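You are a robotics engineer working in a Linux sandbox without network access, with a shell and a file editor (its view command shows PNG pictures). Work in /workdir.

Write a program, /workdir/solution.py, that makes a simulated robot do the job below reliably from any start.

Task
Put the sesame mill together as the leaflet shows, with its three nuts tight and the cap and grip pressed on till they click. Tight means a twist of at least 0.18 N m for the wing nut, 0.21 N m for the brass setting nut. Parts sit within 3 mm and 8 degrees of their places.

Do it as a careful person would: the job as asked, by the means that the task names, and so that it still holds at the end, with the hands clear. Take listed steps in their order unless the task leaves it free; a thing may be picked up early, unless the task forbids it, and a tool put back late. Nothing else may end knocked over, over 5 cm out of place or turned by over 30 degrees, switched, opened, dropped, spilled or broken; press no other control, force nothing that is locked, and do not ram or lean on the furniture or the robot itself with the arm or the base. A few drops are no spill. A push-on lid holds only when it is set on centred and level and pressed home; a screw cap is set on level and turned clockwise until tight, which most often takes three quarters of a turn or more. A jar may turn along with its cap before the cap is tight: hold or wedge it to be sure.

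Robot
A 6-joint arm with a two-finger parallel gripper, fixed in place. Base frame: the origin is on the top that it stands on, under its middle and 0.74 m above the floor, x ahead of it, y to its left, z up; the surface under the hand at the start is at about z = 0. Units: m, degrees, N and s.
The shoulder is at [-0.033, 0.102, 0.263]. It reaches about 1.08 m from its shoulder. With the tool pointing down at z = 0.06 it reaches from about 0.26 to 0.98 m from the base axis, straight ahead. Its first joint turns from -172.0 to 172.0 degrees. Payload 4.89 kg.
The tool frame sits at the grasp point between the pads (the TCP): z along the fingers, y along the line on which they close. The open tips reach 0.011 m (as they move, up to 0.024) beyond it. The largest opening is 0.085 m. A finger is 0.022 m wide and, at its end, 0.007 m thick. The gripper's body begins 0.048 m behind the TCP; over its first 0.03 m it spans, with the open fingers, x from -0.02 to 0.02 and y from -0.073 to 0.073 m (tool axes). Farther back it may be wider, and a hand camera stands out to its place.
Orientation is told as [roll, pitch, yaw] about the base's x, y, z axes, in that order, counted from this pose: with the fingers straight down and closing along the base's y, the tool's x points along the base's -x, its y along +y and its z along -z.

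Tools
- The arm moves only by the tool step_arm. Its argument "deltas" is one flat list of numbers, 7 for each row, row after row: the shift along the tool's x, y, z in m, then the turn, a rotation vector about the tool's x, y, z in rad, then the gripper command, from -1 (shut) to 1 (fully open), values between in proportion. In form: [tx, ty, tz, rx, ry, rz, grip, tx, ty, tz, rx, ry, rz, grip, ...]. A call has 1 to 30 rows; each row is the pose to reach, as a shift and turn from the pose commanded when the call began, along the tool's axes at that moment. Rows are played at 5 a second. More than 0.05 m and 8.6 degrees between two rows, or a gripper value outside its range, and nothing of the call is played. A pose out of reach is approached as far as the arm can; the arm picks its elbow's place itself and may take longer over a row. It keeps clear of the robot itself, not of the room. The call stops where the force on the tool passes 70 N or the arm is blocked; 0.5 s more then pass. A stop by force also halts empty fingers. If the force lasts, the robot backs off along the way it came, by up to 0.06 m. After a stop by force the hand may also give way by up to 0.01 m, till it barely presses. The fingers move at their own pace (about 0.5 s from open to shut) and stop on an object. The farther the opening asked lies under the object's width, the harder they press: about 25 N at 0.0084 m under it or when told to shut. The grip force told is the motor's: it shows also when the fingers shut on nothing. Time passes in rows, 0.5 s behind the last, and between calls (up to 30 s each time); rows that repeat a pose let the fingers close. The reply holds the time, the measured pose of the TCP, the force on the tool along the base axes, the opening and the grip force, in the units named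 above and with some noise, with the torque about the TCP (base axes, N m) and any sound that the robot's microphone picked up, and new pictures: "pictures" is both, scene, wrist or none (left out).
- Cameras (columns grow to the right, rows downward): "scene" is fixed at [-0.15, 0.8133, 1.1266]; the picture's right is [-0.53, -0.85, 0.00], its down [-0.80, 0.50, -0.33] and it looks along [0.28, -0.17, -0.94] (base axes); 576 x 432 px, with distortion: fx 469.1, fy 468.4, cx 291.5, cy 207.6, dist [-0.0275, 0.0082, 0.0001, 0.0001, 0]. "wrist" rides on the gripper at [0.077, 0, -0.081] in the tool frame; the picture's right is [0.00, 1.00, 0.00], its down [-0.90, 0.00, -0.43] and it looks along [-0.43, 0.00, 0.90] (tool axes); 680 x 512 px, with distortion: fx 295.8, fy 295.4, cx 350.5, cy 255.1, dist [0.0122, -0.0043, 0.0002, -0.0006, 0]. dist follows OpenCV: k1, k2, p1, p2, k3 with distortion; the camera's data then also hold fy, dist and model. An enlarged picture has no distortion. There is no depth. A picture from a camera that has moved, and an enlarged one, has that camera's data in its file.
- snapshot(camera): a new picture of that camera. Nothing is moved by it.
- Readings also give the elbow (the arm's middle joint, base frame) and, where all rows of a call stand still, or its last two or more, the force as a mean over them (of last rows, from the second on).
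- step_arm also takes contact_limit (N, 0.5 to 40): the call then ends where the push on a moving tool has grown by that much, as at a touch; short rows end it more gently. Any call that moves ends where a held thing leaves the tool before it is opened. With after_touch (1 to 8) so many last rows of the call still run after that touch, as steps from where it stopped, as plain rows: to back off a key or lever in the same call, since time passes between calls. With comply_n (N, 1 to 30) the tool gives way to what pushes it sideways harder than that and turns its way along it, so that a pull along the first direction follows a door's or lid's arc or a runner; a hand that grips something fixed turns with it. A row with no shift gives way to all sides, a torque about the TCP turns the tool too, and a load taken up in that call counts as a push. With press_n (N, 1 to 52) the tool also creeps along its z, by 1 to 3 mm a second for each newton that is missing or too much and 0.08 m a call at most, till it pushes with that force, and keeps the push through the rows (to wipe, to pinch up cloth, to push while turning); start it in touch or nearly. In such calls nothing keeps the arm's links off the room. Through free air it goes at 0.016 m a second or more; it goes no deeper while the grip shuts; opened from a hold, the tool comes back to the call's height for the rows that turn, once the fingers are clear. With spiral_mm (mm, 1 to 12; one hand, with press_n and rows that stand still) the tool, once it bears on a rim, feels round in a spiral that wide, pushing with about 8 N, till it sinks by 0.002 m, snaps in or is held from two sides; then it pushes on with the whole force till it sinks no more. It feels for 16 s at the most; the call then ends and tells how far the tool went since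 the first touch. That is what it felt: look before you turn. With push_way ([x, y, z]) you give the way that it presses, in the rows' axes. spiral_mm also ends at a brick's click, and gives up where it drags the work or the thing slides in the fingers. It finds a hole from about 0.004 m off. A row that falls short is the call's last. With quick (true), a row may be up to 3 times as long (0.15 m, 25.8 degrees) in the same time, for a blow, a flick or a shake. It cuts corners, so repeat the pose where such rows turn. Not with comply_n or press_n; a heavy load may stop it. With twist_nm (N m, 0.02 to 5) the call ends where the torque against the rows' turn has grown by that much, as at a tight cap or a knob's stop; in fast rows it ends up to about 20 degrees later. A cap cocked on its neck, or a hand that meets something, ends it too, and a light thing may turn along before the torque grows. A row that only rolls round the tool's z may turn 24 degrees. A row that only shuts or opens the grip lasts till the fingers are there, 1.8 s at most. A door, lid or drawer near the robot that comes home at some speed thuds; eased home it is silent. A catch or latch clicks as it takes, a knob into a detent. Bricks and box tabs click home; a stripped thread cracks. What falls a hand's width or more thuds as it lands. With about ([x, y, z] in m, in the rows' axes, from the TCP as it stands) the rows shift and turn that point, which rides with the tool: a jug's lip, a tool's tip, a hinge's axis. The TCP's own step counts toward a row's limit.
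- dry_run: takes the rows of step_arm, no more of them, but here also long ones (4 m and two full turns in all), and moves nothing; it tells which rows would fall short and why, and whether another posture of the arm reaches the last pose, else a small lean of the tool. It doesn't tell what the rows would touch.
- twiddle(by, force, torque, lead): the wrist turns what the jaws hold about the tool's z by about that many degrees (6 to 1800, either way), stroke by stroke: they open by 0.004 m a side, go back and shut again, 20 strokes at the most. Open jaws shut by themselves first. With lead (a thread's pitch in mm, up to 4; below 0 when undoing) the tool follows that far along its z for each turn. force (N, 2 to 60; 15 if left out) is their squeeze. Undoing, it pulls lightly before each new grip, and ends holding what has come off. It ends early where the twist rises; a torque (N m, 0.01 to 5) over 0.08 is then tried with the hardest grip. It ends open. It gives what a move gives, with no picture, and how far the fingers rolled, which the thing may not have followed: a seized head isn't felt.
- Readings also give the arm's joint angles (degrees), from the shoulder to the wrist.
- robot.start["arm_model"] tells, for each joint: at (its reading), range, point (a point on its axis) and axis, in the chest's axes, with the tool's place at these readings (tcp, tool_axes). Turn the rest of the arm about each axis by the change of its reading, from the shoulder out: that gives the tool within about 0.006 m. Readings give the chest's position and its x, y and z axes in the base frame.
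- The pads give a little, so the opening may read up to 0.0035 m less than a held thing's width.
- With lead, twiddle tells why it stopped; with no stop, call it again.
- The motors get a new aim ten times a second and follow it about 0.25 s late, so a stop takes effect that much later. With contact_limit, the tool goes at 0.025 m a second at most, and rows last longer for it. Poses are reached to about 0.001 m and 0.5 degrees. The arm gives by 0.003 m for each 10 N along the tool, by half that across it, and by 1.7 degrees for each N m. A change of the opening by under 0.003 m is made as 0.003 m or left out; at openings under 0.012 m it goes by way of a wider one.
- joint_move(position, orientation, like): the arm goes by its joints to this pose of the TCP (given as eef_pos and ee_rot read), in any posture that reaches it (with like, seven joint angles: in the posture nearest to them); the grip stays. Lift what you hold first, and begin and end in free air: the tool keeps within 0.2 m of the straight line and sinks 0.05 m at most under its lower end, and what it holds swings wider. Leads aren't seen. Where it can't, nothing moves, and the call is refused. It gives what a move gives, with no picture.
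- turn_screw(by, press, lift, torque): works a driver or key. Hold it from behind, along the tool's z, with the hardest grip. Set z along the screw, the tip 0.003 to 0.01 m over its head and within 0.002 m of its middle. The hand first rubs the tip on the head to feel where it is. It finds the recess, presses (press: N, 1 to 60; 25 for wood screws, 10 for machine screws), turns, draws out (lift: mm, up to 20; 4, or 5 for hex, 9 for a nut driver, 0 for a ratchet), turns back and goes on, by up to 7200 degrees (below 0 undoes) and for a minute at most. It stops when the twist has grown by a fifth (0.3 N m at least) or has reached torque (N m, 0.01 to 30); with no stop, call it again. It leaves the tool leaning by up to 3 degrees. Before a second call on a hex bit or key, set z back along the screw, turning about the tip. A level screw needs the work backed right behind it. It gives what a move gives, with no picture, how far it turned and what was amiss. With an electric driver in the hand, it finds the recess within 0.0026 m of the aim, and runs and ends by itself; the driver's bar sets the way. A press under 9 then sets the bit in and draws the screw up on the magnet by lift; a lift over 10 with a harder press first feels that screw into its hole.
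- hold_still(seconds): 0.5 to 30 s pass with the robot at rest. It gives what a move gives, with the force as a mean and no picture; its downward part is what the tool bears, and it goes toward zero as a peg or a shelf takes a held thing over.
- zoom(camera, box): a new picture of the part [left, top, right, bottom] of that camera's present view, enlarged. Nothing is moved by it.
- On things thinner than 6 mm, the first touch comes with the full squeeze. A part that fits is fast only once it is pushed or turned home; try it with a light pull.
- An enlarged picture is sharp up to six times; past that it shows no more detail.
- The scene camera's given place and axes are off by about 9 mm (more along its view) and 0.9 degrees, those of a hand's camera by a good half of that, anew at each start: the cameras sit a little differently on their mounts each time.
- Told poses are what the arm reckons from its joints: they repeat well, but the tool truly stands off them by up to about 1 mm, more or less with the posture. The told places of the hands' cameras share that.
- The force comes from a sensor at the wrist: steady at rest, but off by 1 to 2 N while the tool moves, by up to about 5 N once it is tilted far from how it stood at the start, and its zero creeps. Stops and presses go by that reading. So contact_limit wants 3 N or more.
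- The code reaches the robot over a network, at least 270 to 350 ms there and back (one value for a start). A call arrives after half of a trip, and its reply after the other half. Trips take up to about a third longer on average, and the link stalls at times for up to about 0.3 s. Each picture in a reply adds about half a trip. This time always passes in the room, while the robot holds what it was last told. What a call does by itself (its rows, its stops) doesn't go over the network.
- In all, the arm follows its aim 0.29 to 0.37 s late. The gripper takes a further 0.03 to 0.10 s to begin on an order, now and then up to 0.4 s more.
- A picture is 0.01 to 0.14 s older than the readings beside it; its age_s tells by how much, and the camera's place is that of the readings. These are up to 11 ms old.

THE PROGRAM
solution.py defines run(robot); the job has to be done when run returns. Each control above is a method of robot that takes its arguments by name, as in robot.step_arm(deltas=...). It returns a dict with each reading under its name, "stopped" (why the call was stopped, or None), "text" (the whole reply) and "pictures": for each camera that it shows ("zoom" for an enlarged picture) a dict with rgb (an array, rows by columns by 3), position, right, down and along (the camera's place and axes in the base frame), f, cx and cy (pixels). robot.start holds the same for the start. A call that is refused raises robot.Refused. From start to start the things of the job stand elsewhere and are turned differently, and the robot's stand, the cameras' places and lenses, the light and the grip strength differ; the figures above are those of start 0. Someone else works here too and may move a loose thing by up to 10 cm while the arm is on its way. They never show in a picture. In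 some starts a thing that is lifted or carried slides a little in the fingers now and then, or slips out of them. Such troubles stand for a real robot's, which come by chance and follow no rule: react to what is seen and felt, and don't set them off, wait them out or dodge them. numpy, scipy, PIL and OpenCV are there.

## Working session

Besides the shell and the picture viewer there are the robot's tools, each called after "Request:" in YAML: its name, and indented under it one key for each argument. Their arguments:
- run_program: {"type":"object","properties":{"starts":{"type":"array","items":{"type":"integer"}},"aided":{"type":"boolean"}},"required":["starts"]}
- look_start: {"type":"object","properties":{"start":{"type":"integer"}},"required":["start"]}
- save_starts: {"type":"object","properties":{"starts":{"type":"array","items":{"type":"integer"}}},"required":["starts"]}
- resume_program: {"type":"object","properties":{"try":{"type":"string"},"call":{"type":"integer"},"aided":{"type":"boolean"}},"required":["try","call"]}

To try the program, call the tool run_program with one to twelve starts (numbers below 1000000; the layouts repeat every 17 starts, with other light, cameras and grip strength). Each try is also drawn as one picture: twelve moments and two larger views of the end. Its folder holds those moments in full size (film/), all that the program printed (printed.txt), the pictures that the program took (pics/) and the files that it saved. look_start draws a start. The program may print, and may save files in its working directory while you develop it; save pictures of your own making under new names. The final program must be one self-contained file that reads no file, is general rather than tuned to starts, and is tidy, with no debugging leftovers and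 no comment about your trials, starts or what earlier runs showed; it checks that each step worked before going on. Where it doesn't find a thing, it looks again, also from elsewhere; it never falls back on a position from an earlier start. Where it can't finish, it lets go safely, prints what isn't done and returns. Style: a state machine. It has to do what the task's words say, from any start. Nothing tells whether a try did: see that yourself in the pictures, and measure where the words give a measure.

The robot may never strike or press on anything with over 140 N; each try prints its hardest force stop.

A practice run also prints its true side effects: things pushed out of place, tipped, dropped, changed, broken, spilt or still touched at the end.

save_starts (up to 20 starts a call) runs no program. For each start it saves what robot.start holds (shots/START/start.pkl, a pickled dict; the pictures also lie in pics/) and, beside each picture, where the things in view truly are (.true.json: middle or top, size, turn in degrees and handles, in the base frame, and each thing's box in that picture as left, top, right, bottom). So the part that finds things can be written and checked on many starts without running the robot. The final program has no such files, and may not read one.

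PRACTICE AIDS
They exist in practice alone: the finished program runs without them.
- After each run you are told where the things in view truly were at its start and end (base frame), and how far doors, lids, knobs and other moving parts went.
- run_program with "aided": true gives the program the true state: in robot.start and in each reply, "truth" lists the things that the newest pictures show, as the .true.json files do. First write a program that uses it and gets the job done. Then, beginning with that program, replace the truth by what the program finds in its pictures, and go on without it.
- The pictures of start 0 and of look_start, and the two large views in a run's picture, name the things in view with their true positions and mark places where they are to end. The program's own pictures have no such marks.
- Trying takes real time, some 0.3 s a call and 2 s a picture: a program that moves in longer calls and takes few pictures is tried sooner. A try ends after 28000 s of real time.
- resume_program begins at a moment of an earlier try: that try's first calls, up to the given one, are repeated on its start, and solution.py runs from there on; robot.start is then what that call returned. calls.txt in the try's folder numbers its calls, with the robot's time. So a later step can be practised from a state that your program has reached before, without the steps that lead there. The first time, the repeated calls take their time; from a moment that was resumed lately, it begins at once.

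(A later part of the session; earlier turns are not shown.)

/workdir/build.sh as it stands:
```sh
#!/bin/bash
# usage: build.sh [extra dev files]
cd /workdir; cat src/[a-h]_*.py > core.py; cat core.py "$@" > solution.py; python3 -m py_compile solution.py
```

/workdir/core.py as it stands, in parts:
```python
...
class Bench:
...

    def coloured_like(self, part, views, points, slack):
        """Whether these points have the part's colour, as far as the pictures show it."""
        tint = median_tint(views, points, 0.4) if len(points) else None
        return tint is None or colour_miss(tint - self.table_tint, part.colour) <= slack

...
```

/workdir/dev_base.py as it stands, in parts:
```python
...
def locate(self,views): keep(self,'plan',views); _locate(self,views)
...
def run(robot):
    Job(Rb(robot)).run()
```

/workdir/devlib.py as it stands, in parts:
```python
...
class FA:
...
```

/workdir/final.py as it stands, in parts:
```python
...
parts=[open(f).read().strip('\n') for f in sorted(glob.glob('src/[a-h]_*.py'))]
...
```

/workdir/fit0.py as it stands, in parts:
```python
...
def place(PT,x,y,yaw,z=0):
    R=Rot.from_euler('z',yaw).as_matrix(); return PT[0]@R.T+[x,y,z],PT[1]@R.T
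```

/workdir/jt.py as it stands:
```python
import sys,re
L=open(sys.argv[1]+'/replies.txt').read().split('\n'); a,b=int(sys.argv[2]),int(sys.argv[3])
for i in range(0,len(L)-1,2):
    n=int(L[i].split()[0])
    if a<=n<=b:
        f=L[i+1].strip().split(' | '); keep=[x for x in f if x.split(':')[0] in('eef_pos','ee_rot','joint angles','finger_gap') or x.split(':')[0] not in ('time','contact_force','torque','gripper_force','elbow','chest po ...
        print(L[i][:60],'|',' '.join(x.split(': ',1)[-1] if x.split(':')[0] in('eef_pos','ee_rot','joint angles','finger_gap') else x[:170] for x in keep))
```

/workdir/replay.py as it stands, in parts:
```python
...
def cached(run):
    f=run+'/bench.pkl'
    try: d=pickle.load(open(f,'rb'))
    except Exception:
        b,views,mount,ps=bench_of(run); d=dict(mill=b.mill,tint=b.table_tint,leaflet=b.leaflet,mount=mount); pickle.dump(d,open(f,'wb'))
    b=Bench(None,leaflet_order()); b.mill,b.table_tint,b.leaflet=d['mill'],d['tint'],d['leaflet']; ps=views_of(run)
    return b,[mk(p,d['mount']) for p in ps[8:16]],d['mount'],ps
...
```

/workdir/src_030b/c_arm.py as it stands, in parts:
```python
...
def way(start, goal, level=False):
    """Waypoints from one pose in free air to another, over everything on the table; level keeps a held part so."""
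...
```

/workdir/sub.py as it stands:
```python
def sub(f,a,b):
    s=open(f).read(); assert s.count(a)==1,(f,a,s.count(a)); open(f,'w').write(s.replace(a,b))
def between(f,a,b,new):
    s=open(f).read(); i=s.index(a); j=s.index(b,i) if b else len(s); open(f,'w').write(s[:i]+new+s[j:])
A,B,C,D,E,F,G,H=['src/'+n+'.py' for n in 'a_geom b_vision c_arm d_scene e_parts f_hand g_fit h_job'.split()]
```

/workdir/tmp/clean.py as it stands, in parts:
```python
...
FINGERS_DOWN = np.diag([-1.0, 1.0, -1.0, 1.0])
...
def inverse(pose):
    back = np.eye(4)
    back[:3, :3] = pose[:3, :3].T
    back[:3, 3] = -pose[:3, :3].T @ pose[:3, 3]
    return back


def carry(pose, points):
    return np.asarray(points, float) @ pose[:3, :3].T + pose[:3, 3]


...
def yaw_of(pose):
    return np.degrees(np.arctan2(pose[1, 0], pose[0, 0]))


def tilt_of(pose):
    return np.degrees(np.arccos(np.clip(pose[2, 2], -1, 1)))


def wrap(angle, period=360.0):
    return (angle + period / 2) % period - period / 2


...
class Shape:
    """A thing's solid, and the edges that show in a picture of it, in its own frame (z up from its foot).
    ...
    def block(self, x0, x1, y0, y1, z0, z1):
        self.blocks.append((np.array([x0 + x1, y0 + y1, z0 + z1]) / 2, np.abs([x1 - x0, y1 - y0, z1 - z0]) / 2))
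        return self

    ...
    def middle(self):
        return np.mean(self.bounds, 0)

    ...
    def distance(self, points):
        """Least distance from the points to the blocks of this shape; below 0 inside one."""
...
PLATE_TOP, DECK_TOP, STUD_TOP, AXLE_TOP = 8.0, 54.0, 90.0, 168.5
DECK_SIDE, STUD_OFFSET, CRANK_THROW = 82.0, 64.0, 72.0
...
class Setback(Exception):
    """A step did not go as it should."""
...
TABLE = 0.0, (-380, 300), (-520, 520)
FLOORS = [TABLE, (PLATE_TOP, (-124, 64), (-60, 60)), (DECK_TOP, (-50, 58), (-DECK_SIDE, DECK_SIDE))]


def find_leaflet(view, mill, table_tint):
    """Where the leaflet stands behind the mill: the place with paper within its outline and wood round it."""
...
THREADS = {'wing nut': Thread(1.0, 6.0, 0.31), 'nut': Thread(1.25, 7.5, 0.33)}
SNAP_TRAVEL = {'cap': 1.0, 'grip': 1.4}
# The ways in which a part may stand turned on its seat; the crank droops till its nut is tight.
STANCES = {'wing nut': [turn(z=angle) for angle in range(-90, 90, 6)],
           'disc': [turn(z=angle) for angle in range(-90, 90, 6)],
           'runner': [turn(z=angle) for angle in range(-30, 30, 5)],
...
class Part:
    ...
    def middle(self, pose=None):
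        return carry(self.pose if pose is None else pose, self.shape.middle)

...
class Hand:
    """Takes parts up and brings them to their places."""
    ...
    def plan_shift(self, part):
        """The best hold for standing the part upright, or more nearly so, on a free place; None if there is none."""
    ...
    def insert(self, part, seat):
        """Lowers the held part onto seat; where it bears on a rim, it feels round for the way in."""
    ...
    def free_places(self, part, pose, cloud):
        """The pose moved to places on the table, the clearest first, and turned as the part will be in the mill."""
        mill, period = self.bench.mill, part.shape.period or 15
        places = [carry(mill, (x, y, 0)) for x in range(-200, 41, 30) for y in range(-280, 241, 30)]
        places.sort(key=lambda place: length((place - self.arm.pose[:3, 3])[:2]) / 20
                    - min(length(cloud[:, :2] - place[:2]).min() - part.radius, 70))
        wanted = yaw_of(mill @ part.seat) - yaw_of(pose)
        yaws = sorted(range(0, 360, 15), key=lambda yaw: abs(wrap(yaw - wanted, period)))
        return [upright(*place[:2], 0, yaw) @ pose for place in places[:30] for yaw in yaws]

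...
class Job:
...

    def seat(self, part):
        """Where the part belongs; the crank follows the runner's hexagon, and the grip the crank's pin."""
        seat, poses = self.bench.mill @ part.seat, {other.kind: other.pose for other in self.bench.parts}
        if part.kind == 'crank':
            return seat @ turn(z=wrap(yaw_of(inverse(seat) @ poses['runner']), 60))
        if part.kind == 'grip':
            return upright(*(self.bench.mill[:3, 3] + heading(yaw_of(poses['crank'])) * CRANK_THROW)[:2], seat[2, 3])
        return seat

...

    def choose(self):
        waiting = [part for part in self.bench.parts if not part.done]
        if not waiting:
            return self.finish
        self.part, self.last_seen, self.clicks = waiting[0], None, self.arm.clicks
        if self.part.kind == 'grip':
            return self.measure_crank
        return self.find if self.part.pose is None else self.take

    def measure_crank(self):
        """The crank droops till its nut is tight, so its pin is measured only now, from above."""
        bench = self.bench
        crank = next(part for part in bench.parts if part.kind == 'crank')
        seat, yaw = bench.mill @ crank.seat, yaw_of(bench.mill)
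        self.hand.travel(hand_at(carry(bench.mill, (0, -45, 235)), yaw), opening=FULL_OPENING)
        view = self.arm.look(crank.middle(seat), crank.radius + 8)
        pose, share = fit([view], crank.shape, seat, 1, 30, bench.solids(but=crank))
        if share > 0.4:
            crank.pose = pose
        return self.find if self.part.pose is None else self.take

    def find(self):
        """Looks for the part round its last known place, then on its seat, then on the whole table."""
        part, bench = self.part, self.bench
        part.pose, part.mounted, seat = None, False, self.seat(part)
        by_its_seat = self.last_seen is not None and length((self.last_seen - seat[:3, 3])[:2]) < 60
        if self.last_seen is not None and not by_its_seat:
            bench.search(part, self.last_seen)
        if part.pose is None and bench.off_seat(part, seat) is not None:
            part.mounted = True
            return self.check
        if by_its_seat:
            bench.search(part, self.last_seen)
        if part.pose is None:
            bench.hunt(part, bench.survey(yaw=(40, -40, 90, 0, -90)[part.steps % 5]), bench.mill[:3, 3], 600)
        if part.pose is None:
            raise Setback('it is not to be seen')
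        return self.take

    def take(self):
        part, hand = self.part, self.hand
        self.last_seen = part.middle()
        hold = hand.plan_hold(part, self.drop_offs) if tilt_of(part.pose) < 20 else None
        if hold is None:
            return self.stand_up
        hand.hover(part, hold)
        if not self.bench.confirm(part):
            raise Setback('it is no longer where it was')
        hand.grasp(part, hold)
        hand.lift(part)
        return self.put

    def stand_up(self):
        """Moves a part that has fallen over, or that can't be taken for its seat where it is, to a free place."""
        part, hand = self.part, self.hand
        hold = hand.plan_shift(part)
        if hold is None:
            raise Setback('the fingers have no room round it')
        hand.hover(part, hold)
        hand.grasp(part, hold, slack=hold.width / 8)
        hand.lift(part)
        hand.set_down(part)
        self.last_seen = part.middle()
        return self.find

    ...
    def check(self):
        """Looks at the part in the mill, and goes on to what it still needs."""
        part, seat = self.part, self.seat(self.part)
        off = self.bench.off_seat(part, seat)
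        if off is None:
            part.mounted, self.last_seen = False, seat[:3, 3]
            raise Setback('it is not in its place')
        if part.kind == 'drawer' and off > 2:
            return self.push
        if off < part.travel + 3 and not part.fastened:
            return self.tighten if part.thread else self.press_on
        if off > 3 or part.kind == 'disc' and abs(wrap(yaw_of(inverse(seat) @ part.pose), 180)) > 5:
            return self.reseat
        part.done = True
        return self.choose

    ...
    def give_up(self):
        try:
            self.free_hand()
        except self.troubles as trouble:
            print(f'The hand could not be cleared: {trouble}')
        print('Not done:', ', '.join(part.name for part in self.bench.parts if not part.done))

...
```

View /workdir/tmp/a.jpg

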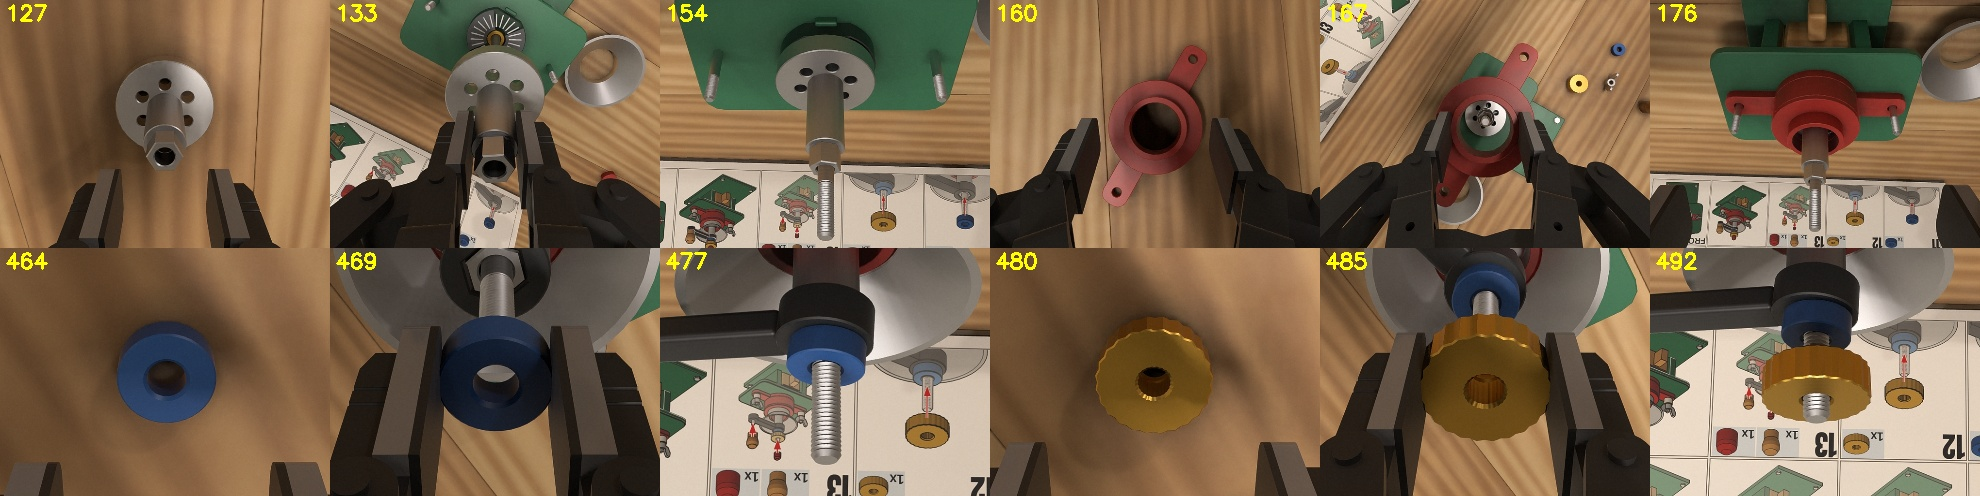

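```bash
cd /workdir; cat > tmp/e7.py <<'E'
import sys; sys.path.insert(0,'/workdir')
from sub import *
sub(D,'''FLOORS = [TABLE, (PLATE_TOP, (-124, 64), (-60, 60)), (DECK_TOP, (-50, 58), (-DECK_SIDE, DECK_SIDE))]
''','''FLOORS = [TABLE, (PLATE_TOP, (-124, 64), (-60, 60)), (DECK_TOP, (-50, 58), (-DECK_SIDE, DECK_SIDE))]
# The room in front of the plate that the drawer and the hand need.
DRAWER_LANE = Shape(3.0).block(-159, -124, -30, 30, 7, 200).block(-195, -124, -45, 45, 17, 200)
''')
sub(D,'''    def coloured_like(''','''    def in_lane(self, part):
        return part.pose is not None and DRAWER_LANE.distance(carry(inverse(self.mill) @ part.pose, part.shape.cloud)) < 0

    def coloured_like(''')
sub(D,'''        return part.pose is not None and DRAWER_LANE.distance(carry(inverse(self.mill) @ part.pose, part.shape.cloud)) < 0
''','''        return DRAWER_LANE.distance(carry(inverse(self.mill) @ part.pose, part.shape.cloud)) < 0
''')
sub(F,'''        places = [carry(mill, (x, y, 0)) for x in range(-200, 41, 30) for y in range(-280, 241, 30)]
''','''        places = [carry(mill, spot) for spot in product(range(-200, 41, 30), range(-280, 241, 30), [20])
                  if DRAWER_LANE.distance(np.array([spot])) > part.radius + 10]
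''')
sub(E,'''SNAP_TRAVEL = {'cap': 1.0, 'grip': 1.4}
''','''SNAP_TRAVEL = {'cap': 1.0, 'grip': 1.4}
# How far a part may stand turned from its seat; the runner sets where the crank points.
MOST_ASKEW = {'disc': 5.0, 'runner': 2.0}
''')
between(H,'    def choose(self):','    def measure_crank(','''    def waiting(self):
        return [part for part in self.bench.parts if not part.done]

    def choose(self):
        """Goes on to the next part; before the drawer, to any part that stands in its way."""
        if not self.waiting():
            return self.finish
        self.part, *later = self.waiting()
        self.last_seen, self.clicks = None, self.arm.clicks
        for part in later if self.part.kind == 'drawer' else []:
            if part.pose is not None and self.bench.in_lane(part) and part.steps < self.MOST_STEPS / 4:
                self.part = part
                return self.set_aside
        if self.part.kind == 'grip':
            return self.measure_crank
        return self.find if self.part.pose is None else self.take

''')
sub(H,'''            raise Setback('it is not to be seen')
        return self.take
''','''            raise Setback('it is not to be seen')
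        return self.take if part is self.waiting()[0] else self.choose
''')
sub(H,"            return self.stand_up\n","            return self.set_aside\n")
sub(H,'''    def stand_up(self):
        """Moves a part that has fallen over, or that can't be taken for its seat where it is, to a free place."""
        part, hand = self.part, self.hand
''','''    def set_aside(self):
        """Stands a part on a free place: one that has fallen over, is in the way or can't be taken where it is."""
        part, hand = self.part, self.hand
        self.last_seen = part.middle()
''')
sub(H,'''        if off > 3 or part.kind == 'disc' and abs(wrap(yaw_of(inverse(seat) @ part.pose), 180)) > 5:
''','''        askew = abs(wrap(yaw_of(inverse(seat) @ part.pose), part.shape.period or 360))
        if off > 3 or askew > MOST_ASKEW.get(part.kind, 360) + part.steps // 15:
''')
sub(H,"', '.join(part.name for part in self.bench.parts if not part.done))","', '.join(part.name for part in self.waiting()))")
# keep the helpers together, ahead of the states
s=open(H).read(); w='''    def waiting(self):
        return [part for part in self.bench.parts if not part.done]

'''
s=s.replace(w,'').replace('    def seat(self, part):',w+'    def seat(self, part):'); open(H,'w').write(s)
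E
python3 tmp/e7.py; python3 final.py tmp/clean.py; ./build.sh dev_base.py; grep -h "seated runner" runs/030_*/log.txt runs/025_*/log.txt | awk '{print $4,$5,$6,$7,$8}' | sed 's/.* \(-\?[0-9.]*\) *\].*/\1/' | tr '\n' ' '
cat > t29.py <<'E'
from replay import *
core.DEBUG_FOUND=lambda *a:0
def one(run):
    b,views,mount,ps=cached(run); b.locate(views); o=[]
    for p in b.parts[1:]:
        if p.pose is None: o.append(p.name+' NONE')
        elif b.in_lane(p):
            h=Hand(FA(),b); hold=h.plan_shift(p); o.append('%s %s hold %s'%(p.name,carry(inverse(b.mill),p.middle()),hold and (hold.width,round(hold.cost,1),round(tilt_of(hold.tool@FINGERS_DOWN)))))
    return run[-3:]+' '+' | '.join(o)
from multiprocessing import Pool
for r in Pool(2).imap(one,sys.argv[1:]): print(r,flush=True)
E
OMP_NUM_THREADS=1 python3 t29.py runs/031_*
```

```text
1975 lines
0.01 -0.22  0.03 -0.27 -0.02 0.36 0.22 -0.66 -0.27 -0.07 -0.27 -0.08  -0.35 0.24 -0.79 -0.16 -0.29 -0.56 0.28 0.31 0.25 100 
101 
102 
103 
104 
105 brass setting nut [-150.64  -28.05    7.  ] hold (32, 0.0, 0)
106 
107 
108 
109 
110 
111 brass setting nut [-169.21  -23.47    7.  ] hold (32, 0.0, 0)
```

Request:
run_program:
  starts: [102,103,105,111,112,113,114,115,116,117,118,119]
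  aided: true

```text
start 102: the program ran to its end; ended at 1440 s after 544 calls; force stops 0; side effects: none; picture: runs/034_start102/film.png
truly, at the start (base frame, m): meal drawer middle [0.305, 0.436, 0.017], turned -73.0 degrees; short brass bush middle [0.075, 0.712, 0.007], turned -86.0 degrees; lower grinding disc middle [0.083, 0.899, 0.006], turned -66.0 degrees; mill runner middle [0.085, 0.807, 0.033], turned -94.0 degrees; mill housing middle [0.401, 0.925, 0.022], turned -124.0 degrees; white spacer middle [0.167, 0.294, 0.006], turned -98.0 degrees; white spacer middle [0.258, 0.212, 0.006], turned -68.0 degrees; steel hopper middle [0.229, 0.732, 0.016], turned -82.0 degrees; mill crank middle [0.362, 0.322, 0.012], turned -82.0 degrees; blue collar middle [0.102, 0.384, 0.004], turned -114.0 degrees; wing nut middle [0.088, 0.445, 0.01], turned -86.0 degrees; wing nut middle [0.297, 0.28, 0.01], turned -89.0 degrees; crank grip middle [0.011, 0.449, 0.018], turned -109.0 degrees; brass setting nut middle [0.137, 0.476, 0.007], turned -53.0 degrees; axle cap middle [0.214, 0.323, 0.008], turned -98.0 degrees
truly, at the end (base frame, m): meal drawer middle [0.238, 0.601, 0.025], turned -90.0 degrees; mill runner middle [0.25, 0.6, 0.1], turned -149.0 degrees; mill housing middle [0.25, 0.6, 0.076], turned 90.0 degrees; white spacer middle [0.25, 0.536, 0.068], turned -53.0 degrees; white spacer middle [0.25, 0.664, 0.068], turned -29.0 degrees; steel hopper middle [0.25, 0.601, 0.102], turned -95.0 degrees; mill crank middle [0.25, 0.566, 0.134], turned -91.0 degrees; blue collar middle [0.25, 0.6, 0.138], turned -144.0 degrees; wing nut middle [0.25, 0.664, 0.083], turned -135.0 degrees; wing nut middle [0.25, 0.536,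 0.083], turned -141.0 degrees; crank grip middle [0.249, 0.528, 0.152], turned -124.0 degrees; brass setting nut middle [0.25, 0.6, 0.149], turned -19.0 degrees; axle cap middle [0.25, 0.6, 0.168], turned -79.0 degrees
The mill is together.

start 103: the program ran to its end; ended at 1574 s after 605 calls; force stops 0; side effects: none; picture: runs/034_start103/film.png
truly, at the start (base frame, m): meal drawer middle [0.164, 0.486, 0.017], turned -81.0 degrees; short brass bush middle [0.156, 0.704, 0.007], turned -51.0 degrees; lower grinding disc middle [0.074, 0.898, 0.006], turned -54.0 degrees; mill runner middle [0.072, 0.813, 0.033], turned -96.0 degrees; mill housing middle [0.294, 0.941, 0.022], turned -118.0 degrees; white spacer middle [0.097, 0.294, 0.006], turned -129.0 degrees; white spacer middle [0.409, 0.313, 0.006], turned -76.0 degrees; steel hopper middle [0.255, 0.773, 0.016], turned -76.0 degrees; mill crank middle [0.316, 0.311, 0.012], turned -99.0 degrees; blue collar middle [0.218, 0.35, 0.004], turned -63.0 degrees; wing nut middle [0.299, 0.412, 0.01], turned -93.0 degrees; wing nut middle [0.254, 0.405, 0.01], turned -103.0 degrees; crank grip middle [0.096, 0.387, 0.018], turned -112.0 degrees; brass setting nut middle [0.053, 0.574, 0.007], turned -104.0 degrees; axle cap middle [0.078, 0.34, 0.008], turned -117.0 degrees
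truly, at the end (base frame, m): meal drawer middle [0.239, 0.6, 0.025], turned -90.0 degrees; mill runner middle [0.25, 0.6, 0.1], turned -149.0 degrees; mill housing middle [0.25, 0.6, 0.076], turned 90.0 degrees; white spacer middle [0.251, 0.664, 0.068], turned 79.0 degrees; white spacer middle [0.25, 0.536, 0.068], turned -16.0 degrees; steel hopper middle [0.251, 0.6, 0.102], turned -88.0 degrees; mill crank middle [0.25, 0.566, 0.134], turned -91.0 degrees; blue collar middle [0.251, 0.6, 0.138], turned -87.0 degrees; wing nut middle [0.25, 0.536, 0.083], turned -157.0 degrees; wing nut middle [0.25, 0.664, 0.083], turned -138.0 degrees; crank grip middle [0.249, 0.528, 0.152], turned -110.0 degrees; brass setting nut middle [0.25, 0.6, 0.149], turned -137.0 degrees; axle cap middle [0.25, 0.6, 0.168], turned -117.0 degrees; mill leaflet middle [0.496, 0.687, 0.133], turned -91.0 degrees
drawer: it is no longer where it was
hopper: it has moved in the fingers
The mill is together.

start 105: the program ran to its end; ended at 1471 s after 553 calls; force stops 0; side effects: none; picture: runs/034_start105/film.png
truly, at the start (base frame, m): meal drawer middle [0.188, 0.466, 0.017], turned -106.0 degrees; short brass bush middle [0.112, 0.704, 0.007], turned -117.0 degrees; lower grinding disc middle [0.034, 0.795, 0.006], turned -130.0 degrees; mill runner middle [0.169, 0.829, 0.033], turned -82.0 degrees; mill housing middle [0.387, 0.894, 0.022], turned -94.0 degrees; white spacer middle [0.211, 0.236, 0.006], turned -81.0 degrees; white spacer middle [0.27, 0.218, 0.006], turned -78.0 degrees; steel hopper middle [0.277, 0.721, 0.016], turned -79.0 degrees; mill crank middle [0.383, 0.384, 0.012], turned -58.0 degrees; blue collar middle [0.215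, 0.317, 0.004], turned -66.0 degrees; wing nut middle [0.328, 0.473, 0.01], turned -120.0 degrees; wing nut middle [0.307, 0.401, 0.01], turned -122.0 degrees; crank grip middle [0.05, 0.52, 0.018], turned -96.0 degrees; brass setting nut middle [0.1, 0.572, 0.007], turned -98.0 degrees; axle cap middle [0.264, 0.359, 0.008], turned -121.0 degrees; mill leaflet middle [0.546, 0.542, 0.133], turned -87.0 degrees
truly, at the end (base frame, m): meal drawer middle [0.239, 0.599, 0.025], turned -90.0 degrees; mill runner middle [0.25, 0.6, 0.1], turned -89.0 degrees; mill housing middle [0.25, 0.6, 0.076], turned 90.0 degrees; white spacer middle [0.25, 0.664, 0.068], turned -21.0 degrees; white spacer middle [0.25, 0.535, 0.068], turned -4.0 degrees; steel hopper middle [0.25, 0.6, 0.102], turned -80.0 degrees; mill crank middle [0.25, 0.565, 0.134], turned -91.0 degrees; blue collar middle [0.25, 0.6, 0.138], turned -54.0 degrees; wing nut middle [0.25, 0.664, 0.083], turned -141.0 degrees; wing nut middle [0.25, 0.536, 0.083], turned -141.0 degrees; crank grip middle [0.25, 0.528, 0.152], turned -111.0 degrees; brass setting nut middle [0.25, 0.6, 0.149], turned -56.0 degrees; axle cap middle [0.25, 0.6, 0.168], turned -106.0 degrees
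The mill is together.

start 111: the program ran to its end; ended at 1455 s after 559 calls; force stops 0; side effects: none; picture: runs/034_start111/film.png
truly, at the start (base frame, m): meal drawer middle [0.297, 0.447, 0.017], turned -94.0 degrees; short brass bush middle [0.051, 0.668, 0.007], turned -129.0 degrees; lower grinding disc middle [0.168, 0.794, 0.006], turned -101.0 degrees; mill runner middle [0.058, 0.801, 0.033], turned -93.0 degrees; mill housing middle [0.28, 0.955, 0.022], turned -77.0 degrees; white spacer middle [0.247, 0.288, 0.006], turned -111.0 degrees; white spacer middle [0.228, 0.225, 0.006], turned -68.0 degrees; steel hopper middle [0.278, 0.765, 0.016], turned -82.0 degrees; mill crank middle [0.304, 0.352, 0.012], turned -76.0 degrees; blue collar middle [0.238, 0.349, 0.004], turned -61.0 degrees; wing nut middle [0.093, 0.479, 0.01], turned -100.0 degrees; wing nut middle [0.096, 0.424, 0.01], turned -78.0 degrees; crank grip middle [0.137, 0.511, 0.018], turned -108.0 degrees; brass setting nut middle [0.081, 0.576, 0.007], turned -88.0 degrees; axle cap middle [0.203, 0.4, 0.008], turned -113.0 degrees
truly, at the end (base frame, m): meal drawer middle [0.238, 0.6, 0.025], turned -90.0 degrees; mill runner middle [0.25, 0.6, 0.1], turned -149.0 degrees; mill housing middle [0.25, 0.6, 0.076], turned 90.0 degrees; white spacer middle [0.25, 0.536, 0.068], turned -51.0 degrees; white spacer middle [0.25, 0.664, 0.068], turned -15.0 degrees; steel hopper middle [0.25, 0.6, 0.102], turned -83.0 degrees; mill crank middle [0.251, 0.566, 0.134], turned -90.0 degrees; blue collar middle [0.25, 0.6, 0.138], turned -78.0 degrees; wing nut middle [0.25, 0.664, 0.083], turned -139.0 degrees; wing nut middle [0.25, 0.536, 0.083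], turned -140.0 degrees; crank grip middle [0.251, 0.528, 0.152], turned -122.0 degrees; brass setting nut middle [0.25, 0.6, 0.149], turned -46.0 degrees; axle cap middle [0.25, 0.6, 0.168], turned -98.0 degrees
brass setting nut: it is not between the pads
The mill is together.

start 112: the program ran to its end; ended at 1637 s after 633 calls; force stops 0; side effects: none; picture: runs/034_start112/film.png
truly, at the start (base frame, m): meal drawer middle [0.26, 0.48, 0.017], turned -126.0 degrees; short brass bush middle [0.187, 0.674, 0.007], turned -58.0 degrees; lower grinding disc middle [0.154, 0.909, 0.006], turned -71.0 degrees; mill runner middle [0.057, 0.783, 0.033], turned -79.0 degrees; mill housing middle [0.359, 0.93, 0.022], turned -98.0 degrees; white spacer middle [0.147, 0.228, 0.006], turned -113.0 degrees; white spacer middle [0.362, 0.236, 0.006], turned -128.0 degrees; steel hopper middle [0.364, 0.649, 0.016], turned -59.0 degrees; mill crank middle [0.352, 0.311, 0.012], turned -91.0 degrees; blue collar middle [0.168, 0.386, 0.004], turned -55.0 degrees; wing nut middle [0.302, 0.344, 0.01], turned -116.0 degrees; wing nut middle [0.186, 0.307, 0.01], turned -83.0 degrees; crank grip middle [0.102, 0.355, 0.018], turned -85.0 degrees; brass setting nut middle [0.153, 0.511, 0.007], turned -69.0 degrees; axle cap middle [0.033, 0.422, 0.008], turned -82.0 degrees; mill leaflet middle [0.55, 0.641, 0.133], turned -88.0 degrees
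truly, at the end (base frame, m): meal drawer middle [0.239, 0.6, 0.025], turned -90.0 degrees; mill runner middle [0.25, 0.6, 0.1], turned -89.0 degrees; mill housing middle [0.25, 0.6, 0.076], turned 91.0 degrees; white spacer middle [0.25, 0.664, 0.068], turned -98.0 degrees; white spacer middle [0.25, 0.536, 0.068], turned -113.0 degrees; steel hopper middle [0.25, 0.6, 0.102], turned -28.0 degrees; mill crank middle [0.25, 0.566, 0.134], turned -91.0 degrees; blue collar middle [0.251, 0.6, 0.138], turned -43.0 degrees; wing nut middle [0.25, 0.664, 0.083], turned -138.0 degrees; wing nut middle [0.25, 0.536, 0.083], turned -137.0 degrees; crank grip middle [0.25, 0.528, 0.152], turned -85.0 degrees; brass setting nut middle [0.25, 0.6, 0.149], turned -43.0 degrees; axle cap middle [0.25, 0.6, 0.168], turned -97.0 degrees
brass bush: the arm was stopped on its way: stopped in row 4: the held thing left the tool; the commanded pose is now the measured one
second wing nut: the arm was stopped on its way: stopped in row 5: the held thing left the tool; the commanded pose is now the measured one
The mill is together.

start 113: the program ran to its end; ended at 2004 s after 737 calls; force stops 0; side effects: none; picture: runs/034_start113/film.png
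truly, at the start (base frame, m): meal drawer middle [0.26, 0.453, 0.017], turned -94.0 degrees; short brass bush middle [0.174, 0.787, 0.007], turned -81.0 degrees; lower grinding disc middle [0.064, 0.907, 0.006], turned -117.0 degrees; mill runner middle [0.061, 0.798, 0.033], turned -111.0 degrees; mill housing middle [0.188, 0.922, 0.022], turned -97.0 degrees; white spacer middle [0.207, 0.308, 0.006], turned -80.0 degrees; white spacer middle [0.405, 0.277, 0.006], turned -64.0 degrees; steel hopper middle [0.28, 0.736, 0.016], turned -123.0 degrees; mill crank middle [0.358, 0.44, 0.012], turned -96.0 degrees; blue collar middle [0.016, 0.372, 0.004], turned -105.0 degrees; wing nut middle [0.255, 0.337, 0.01], turned -120.0 degrees; wing nut middle [0.297, 0.375, 0.01], turned -100.0 degrees; crank grip middle [0.184, 0.387, 0.018], turned -105.0 degrees; brass setting nut middle [0.175, 0.524, 0.007], turned -107.0 degrees; axle cap middle [0.102, 0.384, 0.008], turned -60.0 degrees; thumb nut middle [0.223, 0.126, 0.009], turned 180.0 degrees
truly, at the end (base frame, m): meal drawer middle [0.239, 0.6, 0.025], turned -90.0 degrees; mill runner middle [0.251, 0.6, 0.1], turned -149.0 degrees; mill housing middle [0.251, 0.6, 0.076], turned -90.0 degrees; white spacer middle [0.25, 0.536, 0.068], turned -35.0 degrees; white spacer middle [0.25, 0.664, 0.068], turned -168.0 degrees; steel hopper middle [0.25, 0.6, 0.102], turned -122.0 degrees; mill crank middle [0.251, 0.565, 0.132], turned -89.0 degrees; blue collar middle [0.25, 0.6, 0.139], turned -149.0 degrees; wing nut middle [0.25, 0.664, 0.083], turned -138.0 degrees; wing nut middle [0.25, 0.536, 0.083], turned -138.0 degrees; crank grip middle [0.184, 0.387, 0.018], turned -105.0 degrees; brass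 setting nut middle [0.175, 0.524, 0.007], turned -107.0 degrees; axle cap middle [0.102, 0.384, 0.008], turned -60.0 degrees; mill leaflet middle [0.527, 0.713, 0.133], turned -93.0 degrees
crank: the arm was stopped on its way: stopped in row 4: the held thing left the tool; the commanded pose is now the measured one
brass setting nut: the fingers met something beside it
brass setting nut: the fingers met something beside it
brass setting nut: the fingers met something beside it
brass setting nut: the fingers met something beside it
brass setting nut: the fingers met something beside it
brass setting nut: the fingers met something beside it
brass setting nut: the fingers met something beside it
brass setting nut: the fingers met something beside it
brass setting nut: the fingers met something beside it
brass setting nut: the fingers met something beside it
brass setting nut: the fingers met something beside it
brass setting nut: the fingers met something beside it
brass setting nut: the fingers met something beside it
brass setting nut: the fingers met something beside it
brass setting nut: the fingers met something beside it
brass setting nut: the fingers met something beside it
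brass setting nut: the fingers met something beside it
Not done: brass setting nut, axle cap, crank grip

start 114: the program ran to its end; ended at 1555 s after 606 calls; force stops 0; side effects: none; picture: runs/034_start114/film.png
truly, at the start (base frame, m): meal drawer middle [0.329, 0.43, 0.017], turned -103.0 degrees; short brass bush middle [0.139, 0.73, 0.007], turned -87.0 degrees; lower grinding disc middle [0.077, 0.929, 0.006], turned -81.0 degrees; mill runner middle [0.074, 0.731, 0.033], turned -71.0 degrees; mill housing middle [0.216, 0.911, 0.022], turned -109.0 degrees; steel hopper middle [0.238, 0.721, 0.016], turned -70.0 degrees; mill crank middle [0.348, 0.31, 0.012], turned -83.0 degrees; blue collar middle [0.087, 0.386, 0.004], turned -66.0 degrees; wing nut middle [0.196, 0.45, 0.01], turned -124.0 degrees; crank grip middle [0.232, 0.358, 0.018], turned -75.0 degrees; brass setting nut middle [0.108, 0.482, 0.007], turned -113.0 degrees; axle cap middle [0.024, 0.342, 0.008], turned -76.0 degrees; forming tube middle [0.303, 0.052, 0.017], turned -90.0 degrees; red pattern die middle [0.303, -0.03, 0.008], turned -90.0 degrees
truly, at the end (base frame, m): meal drawer middle [0.238, 0.601, 0.025], turned -90.0 degrees; mill runner middle [0.25, 0.6, 0.1], turned -90.0 degrees; mill housing middle [0.25, 0.6, 0.076], turned -89.0 degrees; white spacer middle [0.25, 0.536, 0.068], turned -127.0 degrees; white spacer middle [0.25, 0.664, 0.068], turned -28.0 degrees; steel hopper middle [0.251, 0.6, 0.102], turned -85.0 degrees; mill crank middle [0.249, 0.565, 0.134], turned -92.0 degrees; blue collar middle [0.25, 0.6, 0.138], turned -76.0 degrees; wing nut middle [0.25, 0.536, 0.083], turned -144.0 degrees; wing nut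 middle [0.25, 0.664, 0.083], turned -136.0 degrees; crank grip middle [0.248, 0.528, 0.152], turned -75.0 degrees; brass setting nut middle [0.25, 0.6, 0.149], turned -148.0 degrees; axle cap middle [0.25, 0.6, 0.168], turned -91.0 degrees; mill leaflet middle [0.468, 0.706, 0.133], turned -83.0 degrees
brass bush: the arm was stopped on its way: stopped in row 9: the held thing left the tool; the commanded pose is now the measured one
The mill is together.

start 115: the program ran to its end; ended at 1480 s after 536 calls; force stops 0; side effects: none; picture: runs/034_start115/film.png
truly, at the start (base frame, m): meal drawer middle [0.235, 0.476, 0.017], turned -108.0 degrees; short brass bush middle [0.109, 0.667, 0.007], turned -95.0 degrees; lower grinding disc middle [0.052, 0.873, 0.006], turned -123.0 degrees; mill runner middle [0.174, 0.825, 0.033], turned -73.0 degrees; mill housing middle [0.196, 0.965, 0.022], turned -91.0 degrees; white spacer middle [0.13, 0.254, 0.006], turned -80.0 degrees; white spacer middle [0.272, 0.261, 0.006], turned -72.0 degrees; steel hopper middle [0.302, 0.796, 0.016], turned -75.0 degrees; mill crank middle [0.33, 0.352, 0.012], turned -55.0 degrees; blue collar middle [0.205, 0.332, 0.004], turned -95.0 degrees; wing nut middle [0.253, 0.391, 0.01], turned -108.0 degrees; wing nut middle [0.253, 0.323, 0.01], turned -82.0 degrees; crank grip middle [0.111, 0.446, 0.018], turned -68.0 degrees; brass setting nut middle [0.135, 0.504, 0.007], turned -86.0 degrees; axle cap middle [0.115, 0.321, 0.008], turned -61.0 degrees
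truly, at the end (base frame, m): meal drawer middle [0.238, 0.6, 0.025], turned -90.0 degrees; mill runner middle [0.25, 0.6, 0.1], turned -90.0 degrees; mill housing middle [0.25, 0.599, 0.076], turned 90.0 degrees; white spacer middle [0.25, 0.536, 0.068], turned -170.0 degrees; white spacer middle [0.25, 0.664, 0.068], turned 169.0 degrees; steel hopper middle [0.25, 0.6, 0.102], turned -75.0 degrees; mill crank middle [0.249, 0.566, 0.134], turned -92.0 degrees; blue collar middle [0.25, 0.6, 0.138], turned -76.0 degrees; wing nut middle [0.25, 0.536, 0.083], turned -143.0 degrees; wing nut middle [0.25, 0.664, 0.083], turned -140.0 degrees; crank grip middle [0.248, 0.528, 0.152], turned -68.0 degrees; brass setting nut middle [0.25, 0.6, 0.149], turned -104.0 degrees; axle cap middle [0.25, 0.6, 0.168], turned -61.0 degrees
The mill is together.

start 116: the program ran to its end; ended at 1493 s after 568 calls; force stops 0; side effects: none; picture: runs/034_start116/film.png
truly, at the start (base frame, m): meal drawer middle [0.253, 0.438, 0.017], turned -99.0 degrees; short brass bush middle [0.16, 0.673, 0.007], turned -83.0 degrees; lower grinding disc middle [0.152, 0.863, 0.006], turned -91.0 degrees; mill runner middle [0.045, 0.725, 0.033], turned -92.0 degrees; mill housing middle [0.259, 0.96, 0.022], turned -81.0 degrees; white spacer middle [0.227, 0.275, 0.006], turned -98.0 degrees; white spacer middle [0.322, 0.211, 0.006], turned -121.0 degrees; steel hopper middle [0.239, 0.746, 0.016], turned -74.0 degrees; mill crank middle [0.296, 0.338, 0.012], turned -90.0 degrees; blue collar middle [0.149, 0.382, 0.004], turned -106.0 degrees; wing nut middle [0.105, 0.364, 0.01], turned -107.0 degrees; wing nut middle [0.178, 0.32, 0.01],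 turned -89.0 degrees; crank grip middle [0.104, 0.461, 0.018], turned -128.0 degrees; brass setting nut middle [0.1, 0.532, 0.007], turned -82.0 degrees; axle cap middle [0.017, 0.395, 0.008], turned -126.0 degrees
truly, at the end (base frame, m): meal drawer middle [0.239, 0.601, 0.025], turned -90.0 degrees; mill runner middle [0.25, 0.6, 0.1], turned -91.0 degrees; mill housing middle [0.25, 0.6, 0.076], turned 90.0 degrees; white spacer middle [0.25, 0.664, 0.068], turned 141.0 degrees; white spacer middle [0.25, 0.535, 0.068], turned -46.0 degrees; steel hopper middle [0.25, 0.599, 0.102], turned -89.0 degrees; mill crank middle [0.248, 0.565, 0.134], turned -94.0 degrees; blue collar middle [0.251, 0.6, 0.138], turned -89.0 degrees; wing nut middle [0.25, 0.664, 0.083], turned -144.0 degrees; wing nut middle [0.25, 0.536, 0.083], turned -142.0 degrees; crank grip middle [0.246, 0.528, 0.152], turned -141.0 degrees; brass setting nut middle [0.25, 0.6, 0.149], turned -106.0 degrees; axle cap middle [0.25, 0.6, 0.168], turned -141.0 degrees; mill leaflet middle [0.49, 0.638, 0.133], turned -103.0 degrees
lower disc: the arm was stopped on its way: stopped in row 1: the held thing left the tool; the commanded pose is now the measured one
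The mill is together.

start 117: the program ran to its end; ended at 1849 s after 674 calls; force stops 0; side effects: none; picture: runs/034_start117/film.png
truly, at the start (base frame, m): meal drawer middle [0.241, 0.491, 0.017], turned -90.0 degrees; short brass bush middle [0.07, 0.613, 0.007], turned -60.0 degrees; lower grinding disc middle [0.11, 0.81, 0.006], turned -83.0 degrees; mill runner middle [0.092, 0.681, 0.033], turned -84.0 degrees; mill housing middle [0.307, 0.925, 0.022], turned -105.0 degrees; white spacer middle [0.08, 0.344, 0.006], turned -101.0 degrees; white spacer middle [0.37, 0.238, 0.006], turned -105.0 degrees; steel hopper middle [0.302, 0.747, 0.016], turned -69.0 degrees; mill crank middle [0.256, 0.32, 0.012], turned -79.0 degrees; blue collar middle [0.166, 0.366, 0.004], turned -100.0 degrees; wing nut middle [0.33, 0.462, 0.01], turned -101.0 degrees; wing nut middle [0.34, 0.314, 0.01], turned -85.0 degrees; crank grip middle [0.043, 0.515, 0.018], turned -62.0 degrees; brass setting nut middle [0.142, 0.509, 0.007], turned -100.0 degrees; axle cap middle [0.122, 0.384, 0.008], turned -122.0 degrees
truly, at the end (base frame, m): meal drawer middle [0.239, 0.6, 0.025], turned -90.0 degrees; mill runner middle [0.25, 0.6, 0.1], turned -91.0 degrees; mill housing middle [0.25, 0.599, 0.076], turned -90.0 degrees; white spacer middle [0.25, 0.664, 0.068], turned 106.0 degrees; white spacer middle [0.251, 0.536, 0.068], turned -31.0 degrees; steel hopper middle [0.25, 0.6, 0.102], turned -62.0 degrees; mill crank middle [0.249, 0.565, 0.134], turned -93.0 degrees; blue collar middle [0.25, 0.6, 0.138], turned -104.0 degrees; wing nut middle [0.25, 0.664, 0.083], turned -140.0 degrees; wing nut middle [0.25, 0.536, 0.083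], turned -137.0 degrees; crank grip middle [0.247, 0.528, 0.152], turned -76.0 degrees; brass setting nut middle [0.25, 0.6, 0.149], turned -107.0 degrees; axle cap middle [0.25, 0.6, 0.168], turned -122.0 degrees; mill leaflet middle [0.484, 0.669, 0.133], turned -93.0 degrees
drawer: the fingers met something beside it
brass bush: the arm was stopped on its way: stopped in row 12: the held thing left the tool; the commanded pose is now the measured one
housing: the arm was stopped on its way: stopped in row 6: the held thing left the tool; the commanded pose is now the measured one
hopper: it is no longer where it was
The mill is together.

start 118: the program ran to its end; ended at 1456 s after 539 calls; force stops 0; side effects: none; picture: runs/034_start118/film.png
truly, at the start (base frame, m): meal drawer middle [0.367, 0.499, 0.017], turned -103.0 degrees; short brass bush middle [0.188, 0.687, 0.007], turned -68.0 degrees; lower grinding disc middle [0.07, 0.864, 0.006], turned -55.0 degrees; mill runner middle [0.042, 0.724, 0.033], turned -121.0 degrees; mill housing middle [0.318, 0.945, 0.022], turned -64.0 degrees; white spacer middle [0.204, 0.24, 0.006], turned -71.0 degrees; white spacer middle [0.262, 0.282, 0.006], turned -96.0 degrees; steel hopper middle [0.283, 0.75, 0.016], turned -104.0 degrees; mill crank middle [0.278, 0.357, 0.012], turned -71.0 degrees; blue collar middle [0.04, 0.345, 0.004], turned -91.0 degrees; wing nut middle [0.243, 0.476, 0.01], turned -101.0 degrees; wing nut middle [0.102, 0.283, 0.01], turned -110.0 degrees; crank grip middle [0.183, 0.521, 0.018], turned -128.0 degrees; brass setting nut middle [0.072, 0.58, 0.007], turned -62.0 degrees; axle cap middle [0.162, 0.292, 0.008], turned -70.0 degrees
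truly, at the end (base frame, m): meal drawer middle [0.239, 0.601, 0.025], turned -90.0 degrees; mill runner middle [0.25, 0.6, 0.1], turned -147.0 degrees; mill housing middle [0.25, 0.6, 0.076], turned 90.0 degrees; white spacer middle [0.25, 0.664, 0.068], turned -58.0 degrees; white spacer middle [0.25, 0.536, 0.068], turned -47.0 degrees; steel hopper middle [0.25, 0.6, 0.102], turned -103.0 degrees; mill crank middle [0.251, 0.566, 0.134], turned -88.0 degrees; blue collar middle [0.25, 0.6, 0.138], turned -138.0 degrees; wing nut middle [0.25, 0.664, 0.083], turned -141.0 degrees; wing nut middle [0.25, 0.536, 0.083], turned 86.0 degrees; crank grip middle [0.252, 0.528, 0.152], turned -98.0 degrees; brass setting nut middle [0.25, 0.6, 0.149], turned -52.0 degrees; axle cap middle [0.25, 0.6, 0.168], turned -43.0 degrees
The mill is together.

start 119: the program ran to its end; ended at 1272 s after 415 calls; force stops 0; side effects: none; picture: runs/034_start119/film.png
truly, at the start (base frame, m): meal drawer middle [0.305, 0.436, 0.017], turned -73.0 degrees; short brass bush middle [0.075, 0.712, 0.007], turned -86.0 degrees; lower grinding disc middle [0.083, 0.899, 0.006], turned -66.0 degrees; mill runner middle [0.085, 0.807, 0.033], turned -94.0 degrees; mill housing middle [0.401, 0.924, 0.022], turned -124.0 degrees; white spacer middle [0.167, 0.294, 0.006], turned -98.0 degrees; white spacer middle [0.258, 0.212, 0.006], turned -68.0 degrees; steel hopper middle [0.23, 0.732, 0.016], turned -82.0 degrees; mill crank middle [0.362, 0.322, 0.012], turned -82.0 degrees; blue collar middle [0.102, 0.384, 0.004], turned -114.0 degrees; wing nut middle [0.089, 0.445, 0.01], turned -86.0 degrees; wing nut middle [0.297, 0.28, 0.01], turned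 -89.0 degrees; crank grip middle [0.011, 0.449, 0.018], turned -109.0 degrees; brass setting nut middle [0.137, 0.476, 0.007], turned -53.0 degrees; axle cap middle [0.214, 0.323, 0.008], turned -98.0 degrees
truly, at the end (base frame, m): meal drawer middle [0.239, 0.6, 0.025], turned -90.0 degrees; mill runner middle [0.25, 0.6, 0.1], turned -149.0 degrees; mill housing middle [0.25, 0.601, 0.076], turned 90.0 degrees; white spacer middle [0.25, 0.536, 0.068], turned -69.0 degrees; white spacer middle [0.251, 0.664, 0.068], turned -38.0 degrees; steel hopper middle [0.23, 0.732, 0.016], turned -82.0 degrees; mill crank middle [0.362, 0.322, 0.012], turned -82.0 degrees; blue collar middle [0.102, 0.384, 0.004], turned -114.0 degrees; wing nut middle [0.142, 0.499, 0.007], turned -18.0 degrees; wing nut middle [0.297, 0.28, 0.01], turned -89.0 degrees; crank grip middle [0.011, 0.449, 0.018], turned -109.0 degrees; brass setting nut middle [0.137, 0.476, 0.007], turned -53.0 degrees; axle cap middle [0.214, 0.323, 0.008], turned -98.0 degrees; mill leaflet middle [0.556, 0.572, 0.133], turned -93.0 degrees
first wing nut: the arm was stopped on its way: stopped in row 13: the held thing left the tool; the commanded pose is now the measured one
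first wing nut: the fingers have no room round it
first wing nut: the fingers have no room round it
first wing nut: the fingers have no room round it
first wing nut: the fingers have no room round it
first wing nut: the fingers have no room round it
first wing nut: the fingers have no room round it
first wing nut: the fingers have no room round it
first wing nut: the fingers have no room round it
first wing nut: the fingers have no room round it
first wing nut: the fingers have no room round it
first wing nut: the fingers have no room round it
first wing nut: the fingers have no room round it
Not done: first wing nut, second wing nut, hopper, crank, blue collar, brass setting nut, axle cap, crank grip
```

```bash
cd /workdir; cp -r src src_034; n=$(grep -n "STATE take brass setting nut" runs/034_start113/log.txt | head -1 | cut -d: -f1); sed -n "$n,+16p" runs/034_start113/log.txt | cut -c1-200; c=$(sed -n "${n}p" runs/034_start113/log.txt | cut -d' ' -f1); python3 jt.py runs/034_start113 $c $((c+6)) | cut -c1-330; grep -A1 "^$((c+4)) \|^$((c+5)) " runs/034_start113/replies.txt | cut -c1-260; echo; n=$(grep -n "held thing left" runs/034_start119/log.txt | head -1 | cut -d: -f1); sed -n "$n,+14p" runs/034_start119/log.txt | cut -c1-220
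```

```text
421 STATE take brass setting nut t=1142
424   confirm brass setting nut [ 0.11 -0.19  0.  ] 0.66 | est [175.1 524.4   7. ] true [175 524   7] t0 y-107.0 z[0.0, 0.014]
425 STATE recover brass setting nut t=1156
429 STATE find brass setting nut t=1162
433   found brass setting nut 0.81/0.91[175. 524.   7.]t0 0.40/0.91[231. 691.   7.]t180 0.30/0.53[176. 525.   7.]t180
439   found brass setting nut 0.40/0.79[175. 524.   7.]t0 0.06/0.34[176. 525.   7.]t180 0.02/0.26[163. 520.  16.]t90
439   examine brass setting nut [0.4 0.4] 0.79 | est [175.2 524.3   7. ] true [175 524   7] t0 y-107.0 z[0.0, 0.014]
439 STATE take brass setting nut t=1191
443   confirm brass setting nut [ 0.27 -0.27  0.  ] 0.67 | est [175.5 524.    7. ] true [175 524   7] t0 y-107.0 z[0.0, 0.014]
444 STATE recover brass setting nut t=1208
448 STATE find brass setting nut t=1215
452   found brass setting nut 0.81/0.92[175. 524.   7.]t0 0.40/0.91[231. 691.   7.]t180 0.32/0.57[176. 525.   7.]t180
458   found brass setting nut 0.39/0.77[175. 524.   7.]t0 0.06/0.35[176. 525.   7.]t180 0.02/0.26[163. 520.  16.]t90
458   examine brass setting nut [0.39 0.39] 0.77 | est [175.1 524.3   7. ] true [175 524   7] t0 y-107.0 z[0.0, 0.014]
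458 STATE take brass setting nut t=1243
462   confirm brass setting nut [ 0.18 -0.21  0.  ] 0.66 | est [175.3 524.1   7. ] true [175 524   7] t0 y-107.0 z[0.0, 0.014]
463 STATE recover brass setting nut t=1260
421 zoom {'camera': 'wrist', 'box': [293, 278, 407, 364]} | 5.97 times; it has an f, cx and cy of its own
422 dry_run {'deltas': 7} | every row is in reach
423 step_arm {'deltas': 18} | [0.1727, 0.5172, 0.0823] [-0.1, -25.9, 75.1] 0.0429 [59.9, 28.9, 0.0, 135.4, 189.4, 83.5, -13.8] joints allow a turn about the tool's z of: [180.0, -160.0]
424 zoom {'camera': 'wrist', 'box': [266, 167, 432, 292]} | 4.10 times; it has an f, cx and cy of its own
425 step_arm {'deltas': 11, 'contact_limit': 7} | [0.1735, 0.516, 0.071] [-0.1, -25.9, 75.1] 0.0429 [59.8, 31.0, 0.0, 135.5, 191.6, 83.5, -13.8] joints allow a turn about the tool's z of: [180.0, -160.0] stopped in row 5: the force on the tool changed by as much as was asked; the commanded pose now lies on the row's line, as far
426 hold_still {'seconds': 0.5} | [0.1736, 0.5161, 0.0711] [-0.1, -25.8, 75.1] 0.0429 [59.8, 30.9, 0.0, 135.5, 191.5, 83.5, -13.9]
427 step_arm {'deltas': 2} | [0.1736, 0.5161, 0.0711] [-0.1, -25.8, 75.1] 0.0528 [59.8, 31.0, 0.0, 135.5, 191.5, 83.5, -13.9] joints allow a turn about the tool's z of: [180.0, -160.0]
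425 step_arm {'deltas': 11, 'contact_limit': 7}
   time: 1155.5 | eef_pos: [0.1735, 0.516, 0.071] | ee_rot: [-0.1, -25.9, 75.1] | contact_force: [0.0, 0.4, 2.1] | torque: [-0.27, 0.13, -0.01] | finger_gap: 0.0429 | gripper_force: 0.1 | joint angles: [59.8, 31.0, 0.0, 135.5, 191.6, 83.5, -13.8] | elbow: [0.1
426 hold_still {'seconds': 0.5}
   time: 1156.8 | eef_pos: [0.1736, 0.5161, 0.0711] | ee_rot: [-0.1, -25.8, 75.1] | contact_force: [0.4, 0.3, 1.9] | mean force: [0.15, 0.68, 1.81] | torque: [-0.22, 0.14, -0.01] | finger_gap: 0.0429 | gripper_force: 0.0 | joint angles: [59.8, 30.9, 0.0, 135.5

164     > step_arm stopped in row 13: the held thing left the tool; the commanded pose is now the measured one
164 STATE recover first wing nut t=404
168 STATE find first wing nut t=410
170   seated first wing nut [  0.    -0.02  15.81 -92.29] 0.23 | est [250.3 535.8  99.3] true [142 499   7] t90 y-18.0 z[-0.005, 0.018] [297 280  10] t0 y-89.0 z[0.0, 0.019]
174   found first wing nut 0.42/0.83[142. 499.   7.]t90 0.32/0.69[142. 499.   7.]t90 0.23/0.66[142. 498.   7.]t120
180   found first wing nut 0.31/0.78[142. 499.   7.]t90 0.11/0.54[142. 499.   7.]t90 0.06/0.43[142. 500.   7.]t120
180   examine first wing nut [0.31 0.31] 0.78 | est [142.4 499.1   6.9] true [142 499   7] t90 y-18.0 z[-0.005, 0.018] [297 280  10] t0 y-89.0 z[0.0, 0.019]
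180 STATE take first wing nut t=458
180 STATE set_aside first wing nut t=458
180 STATE recover first wing nut t=458
184 STATE find first wing nut t=470
188   found first wing nut 0.61/0.92[275. 649.  64.]t0 0.52/0.97[272. 630.  64.]t0 0.43/0.77[142. 499.   7.]t90
194   found first wing nut 0.02/0.27[268. 642.  64.]t0 0.02/0.21[271. 646.  61.]t120 0.01/0.17[270. 651.  61.]t90
194   examine first wing nut [0.02 0.02] 0.27 | est [268.1 642.3  63.5] true [142 499   7] t90 y-18.0 z[-0.005, 0.018] [297 280  10] t0 y-89.0 z[0.0, 0.019]
201   found first wing nut 0.34/0.83[142. 499.   7.]t90 0.11/0.55[142. 499.   7.]t90 0.07/0.46[142. 500.   7.]t120
```

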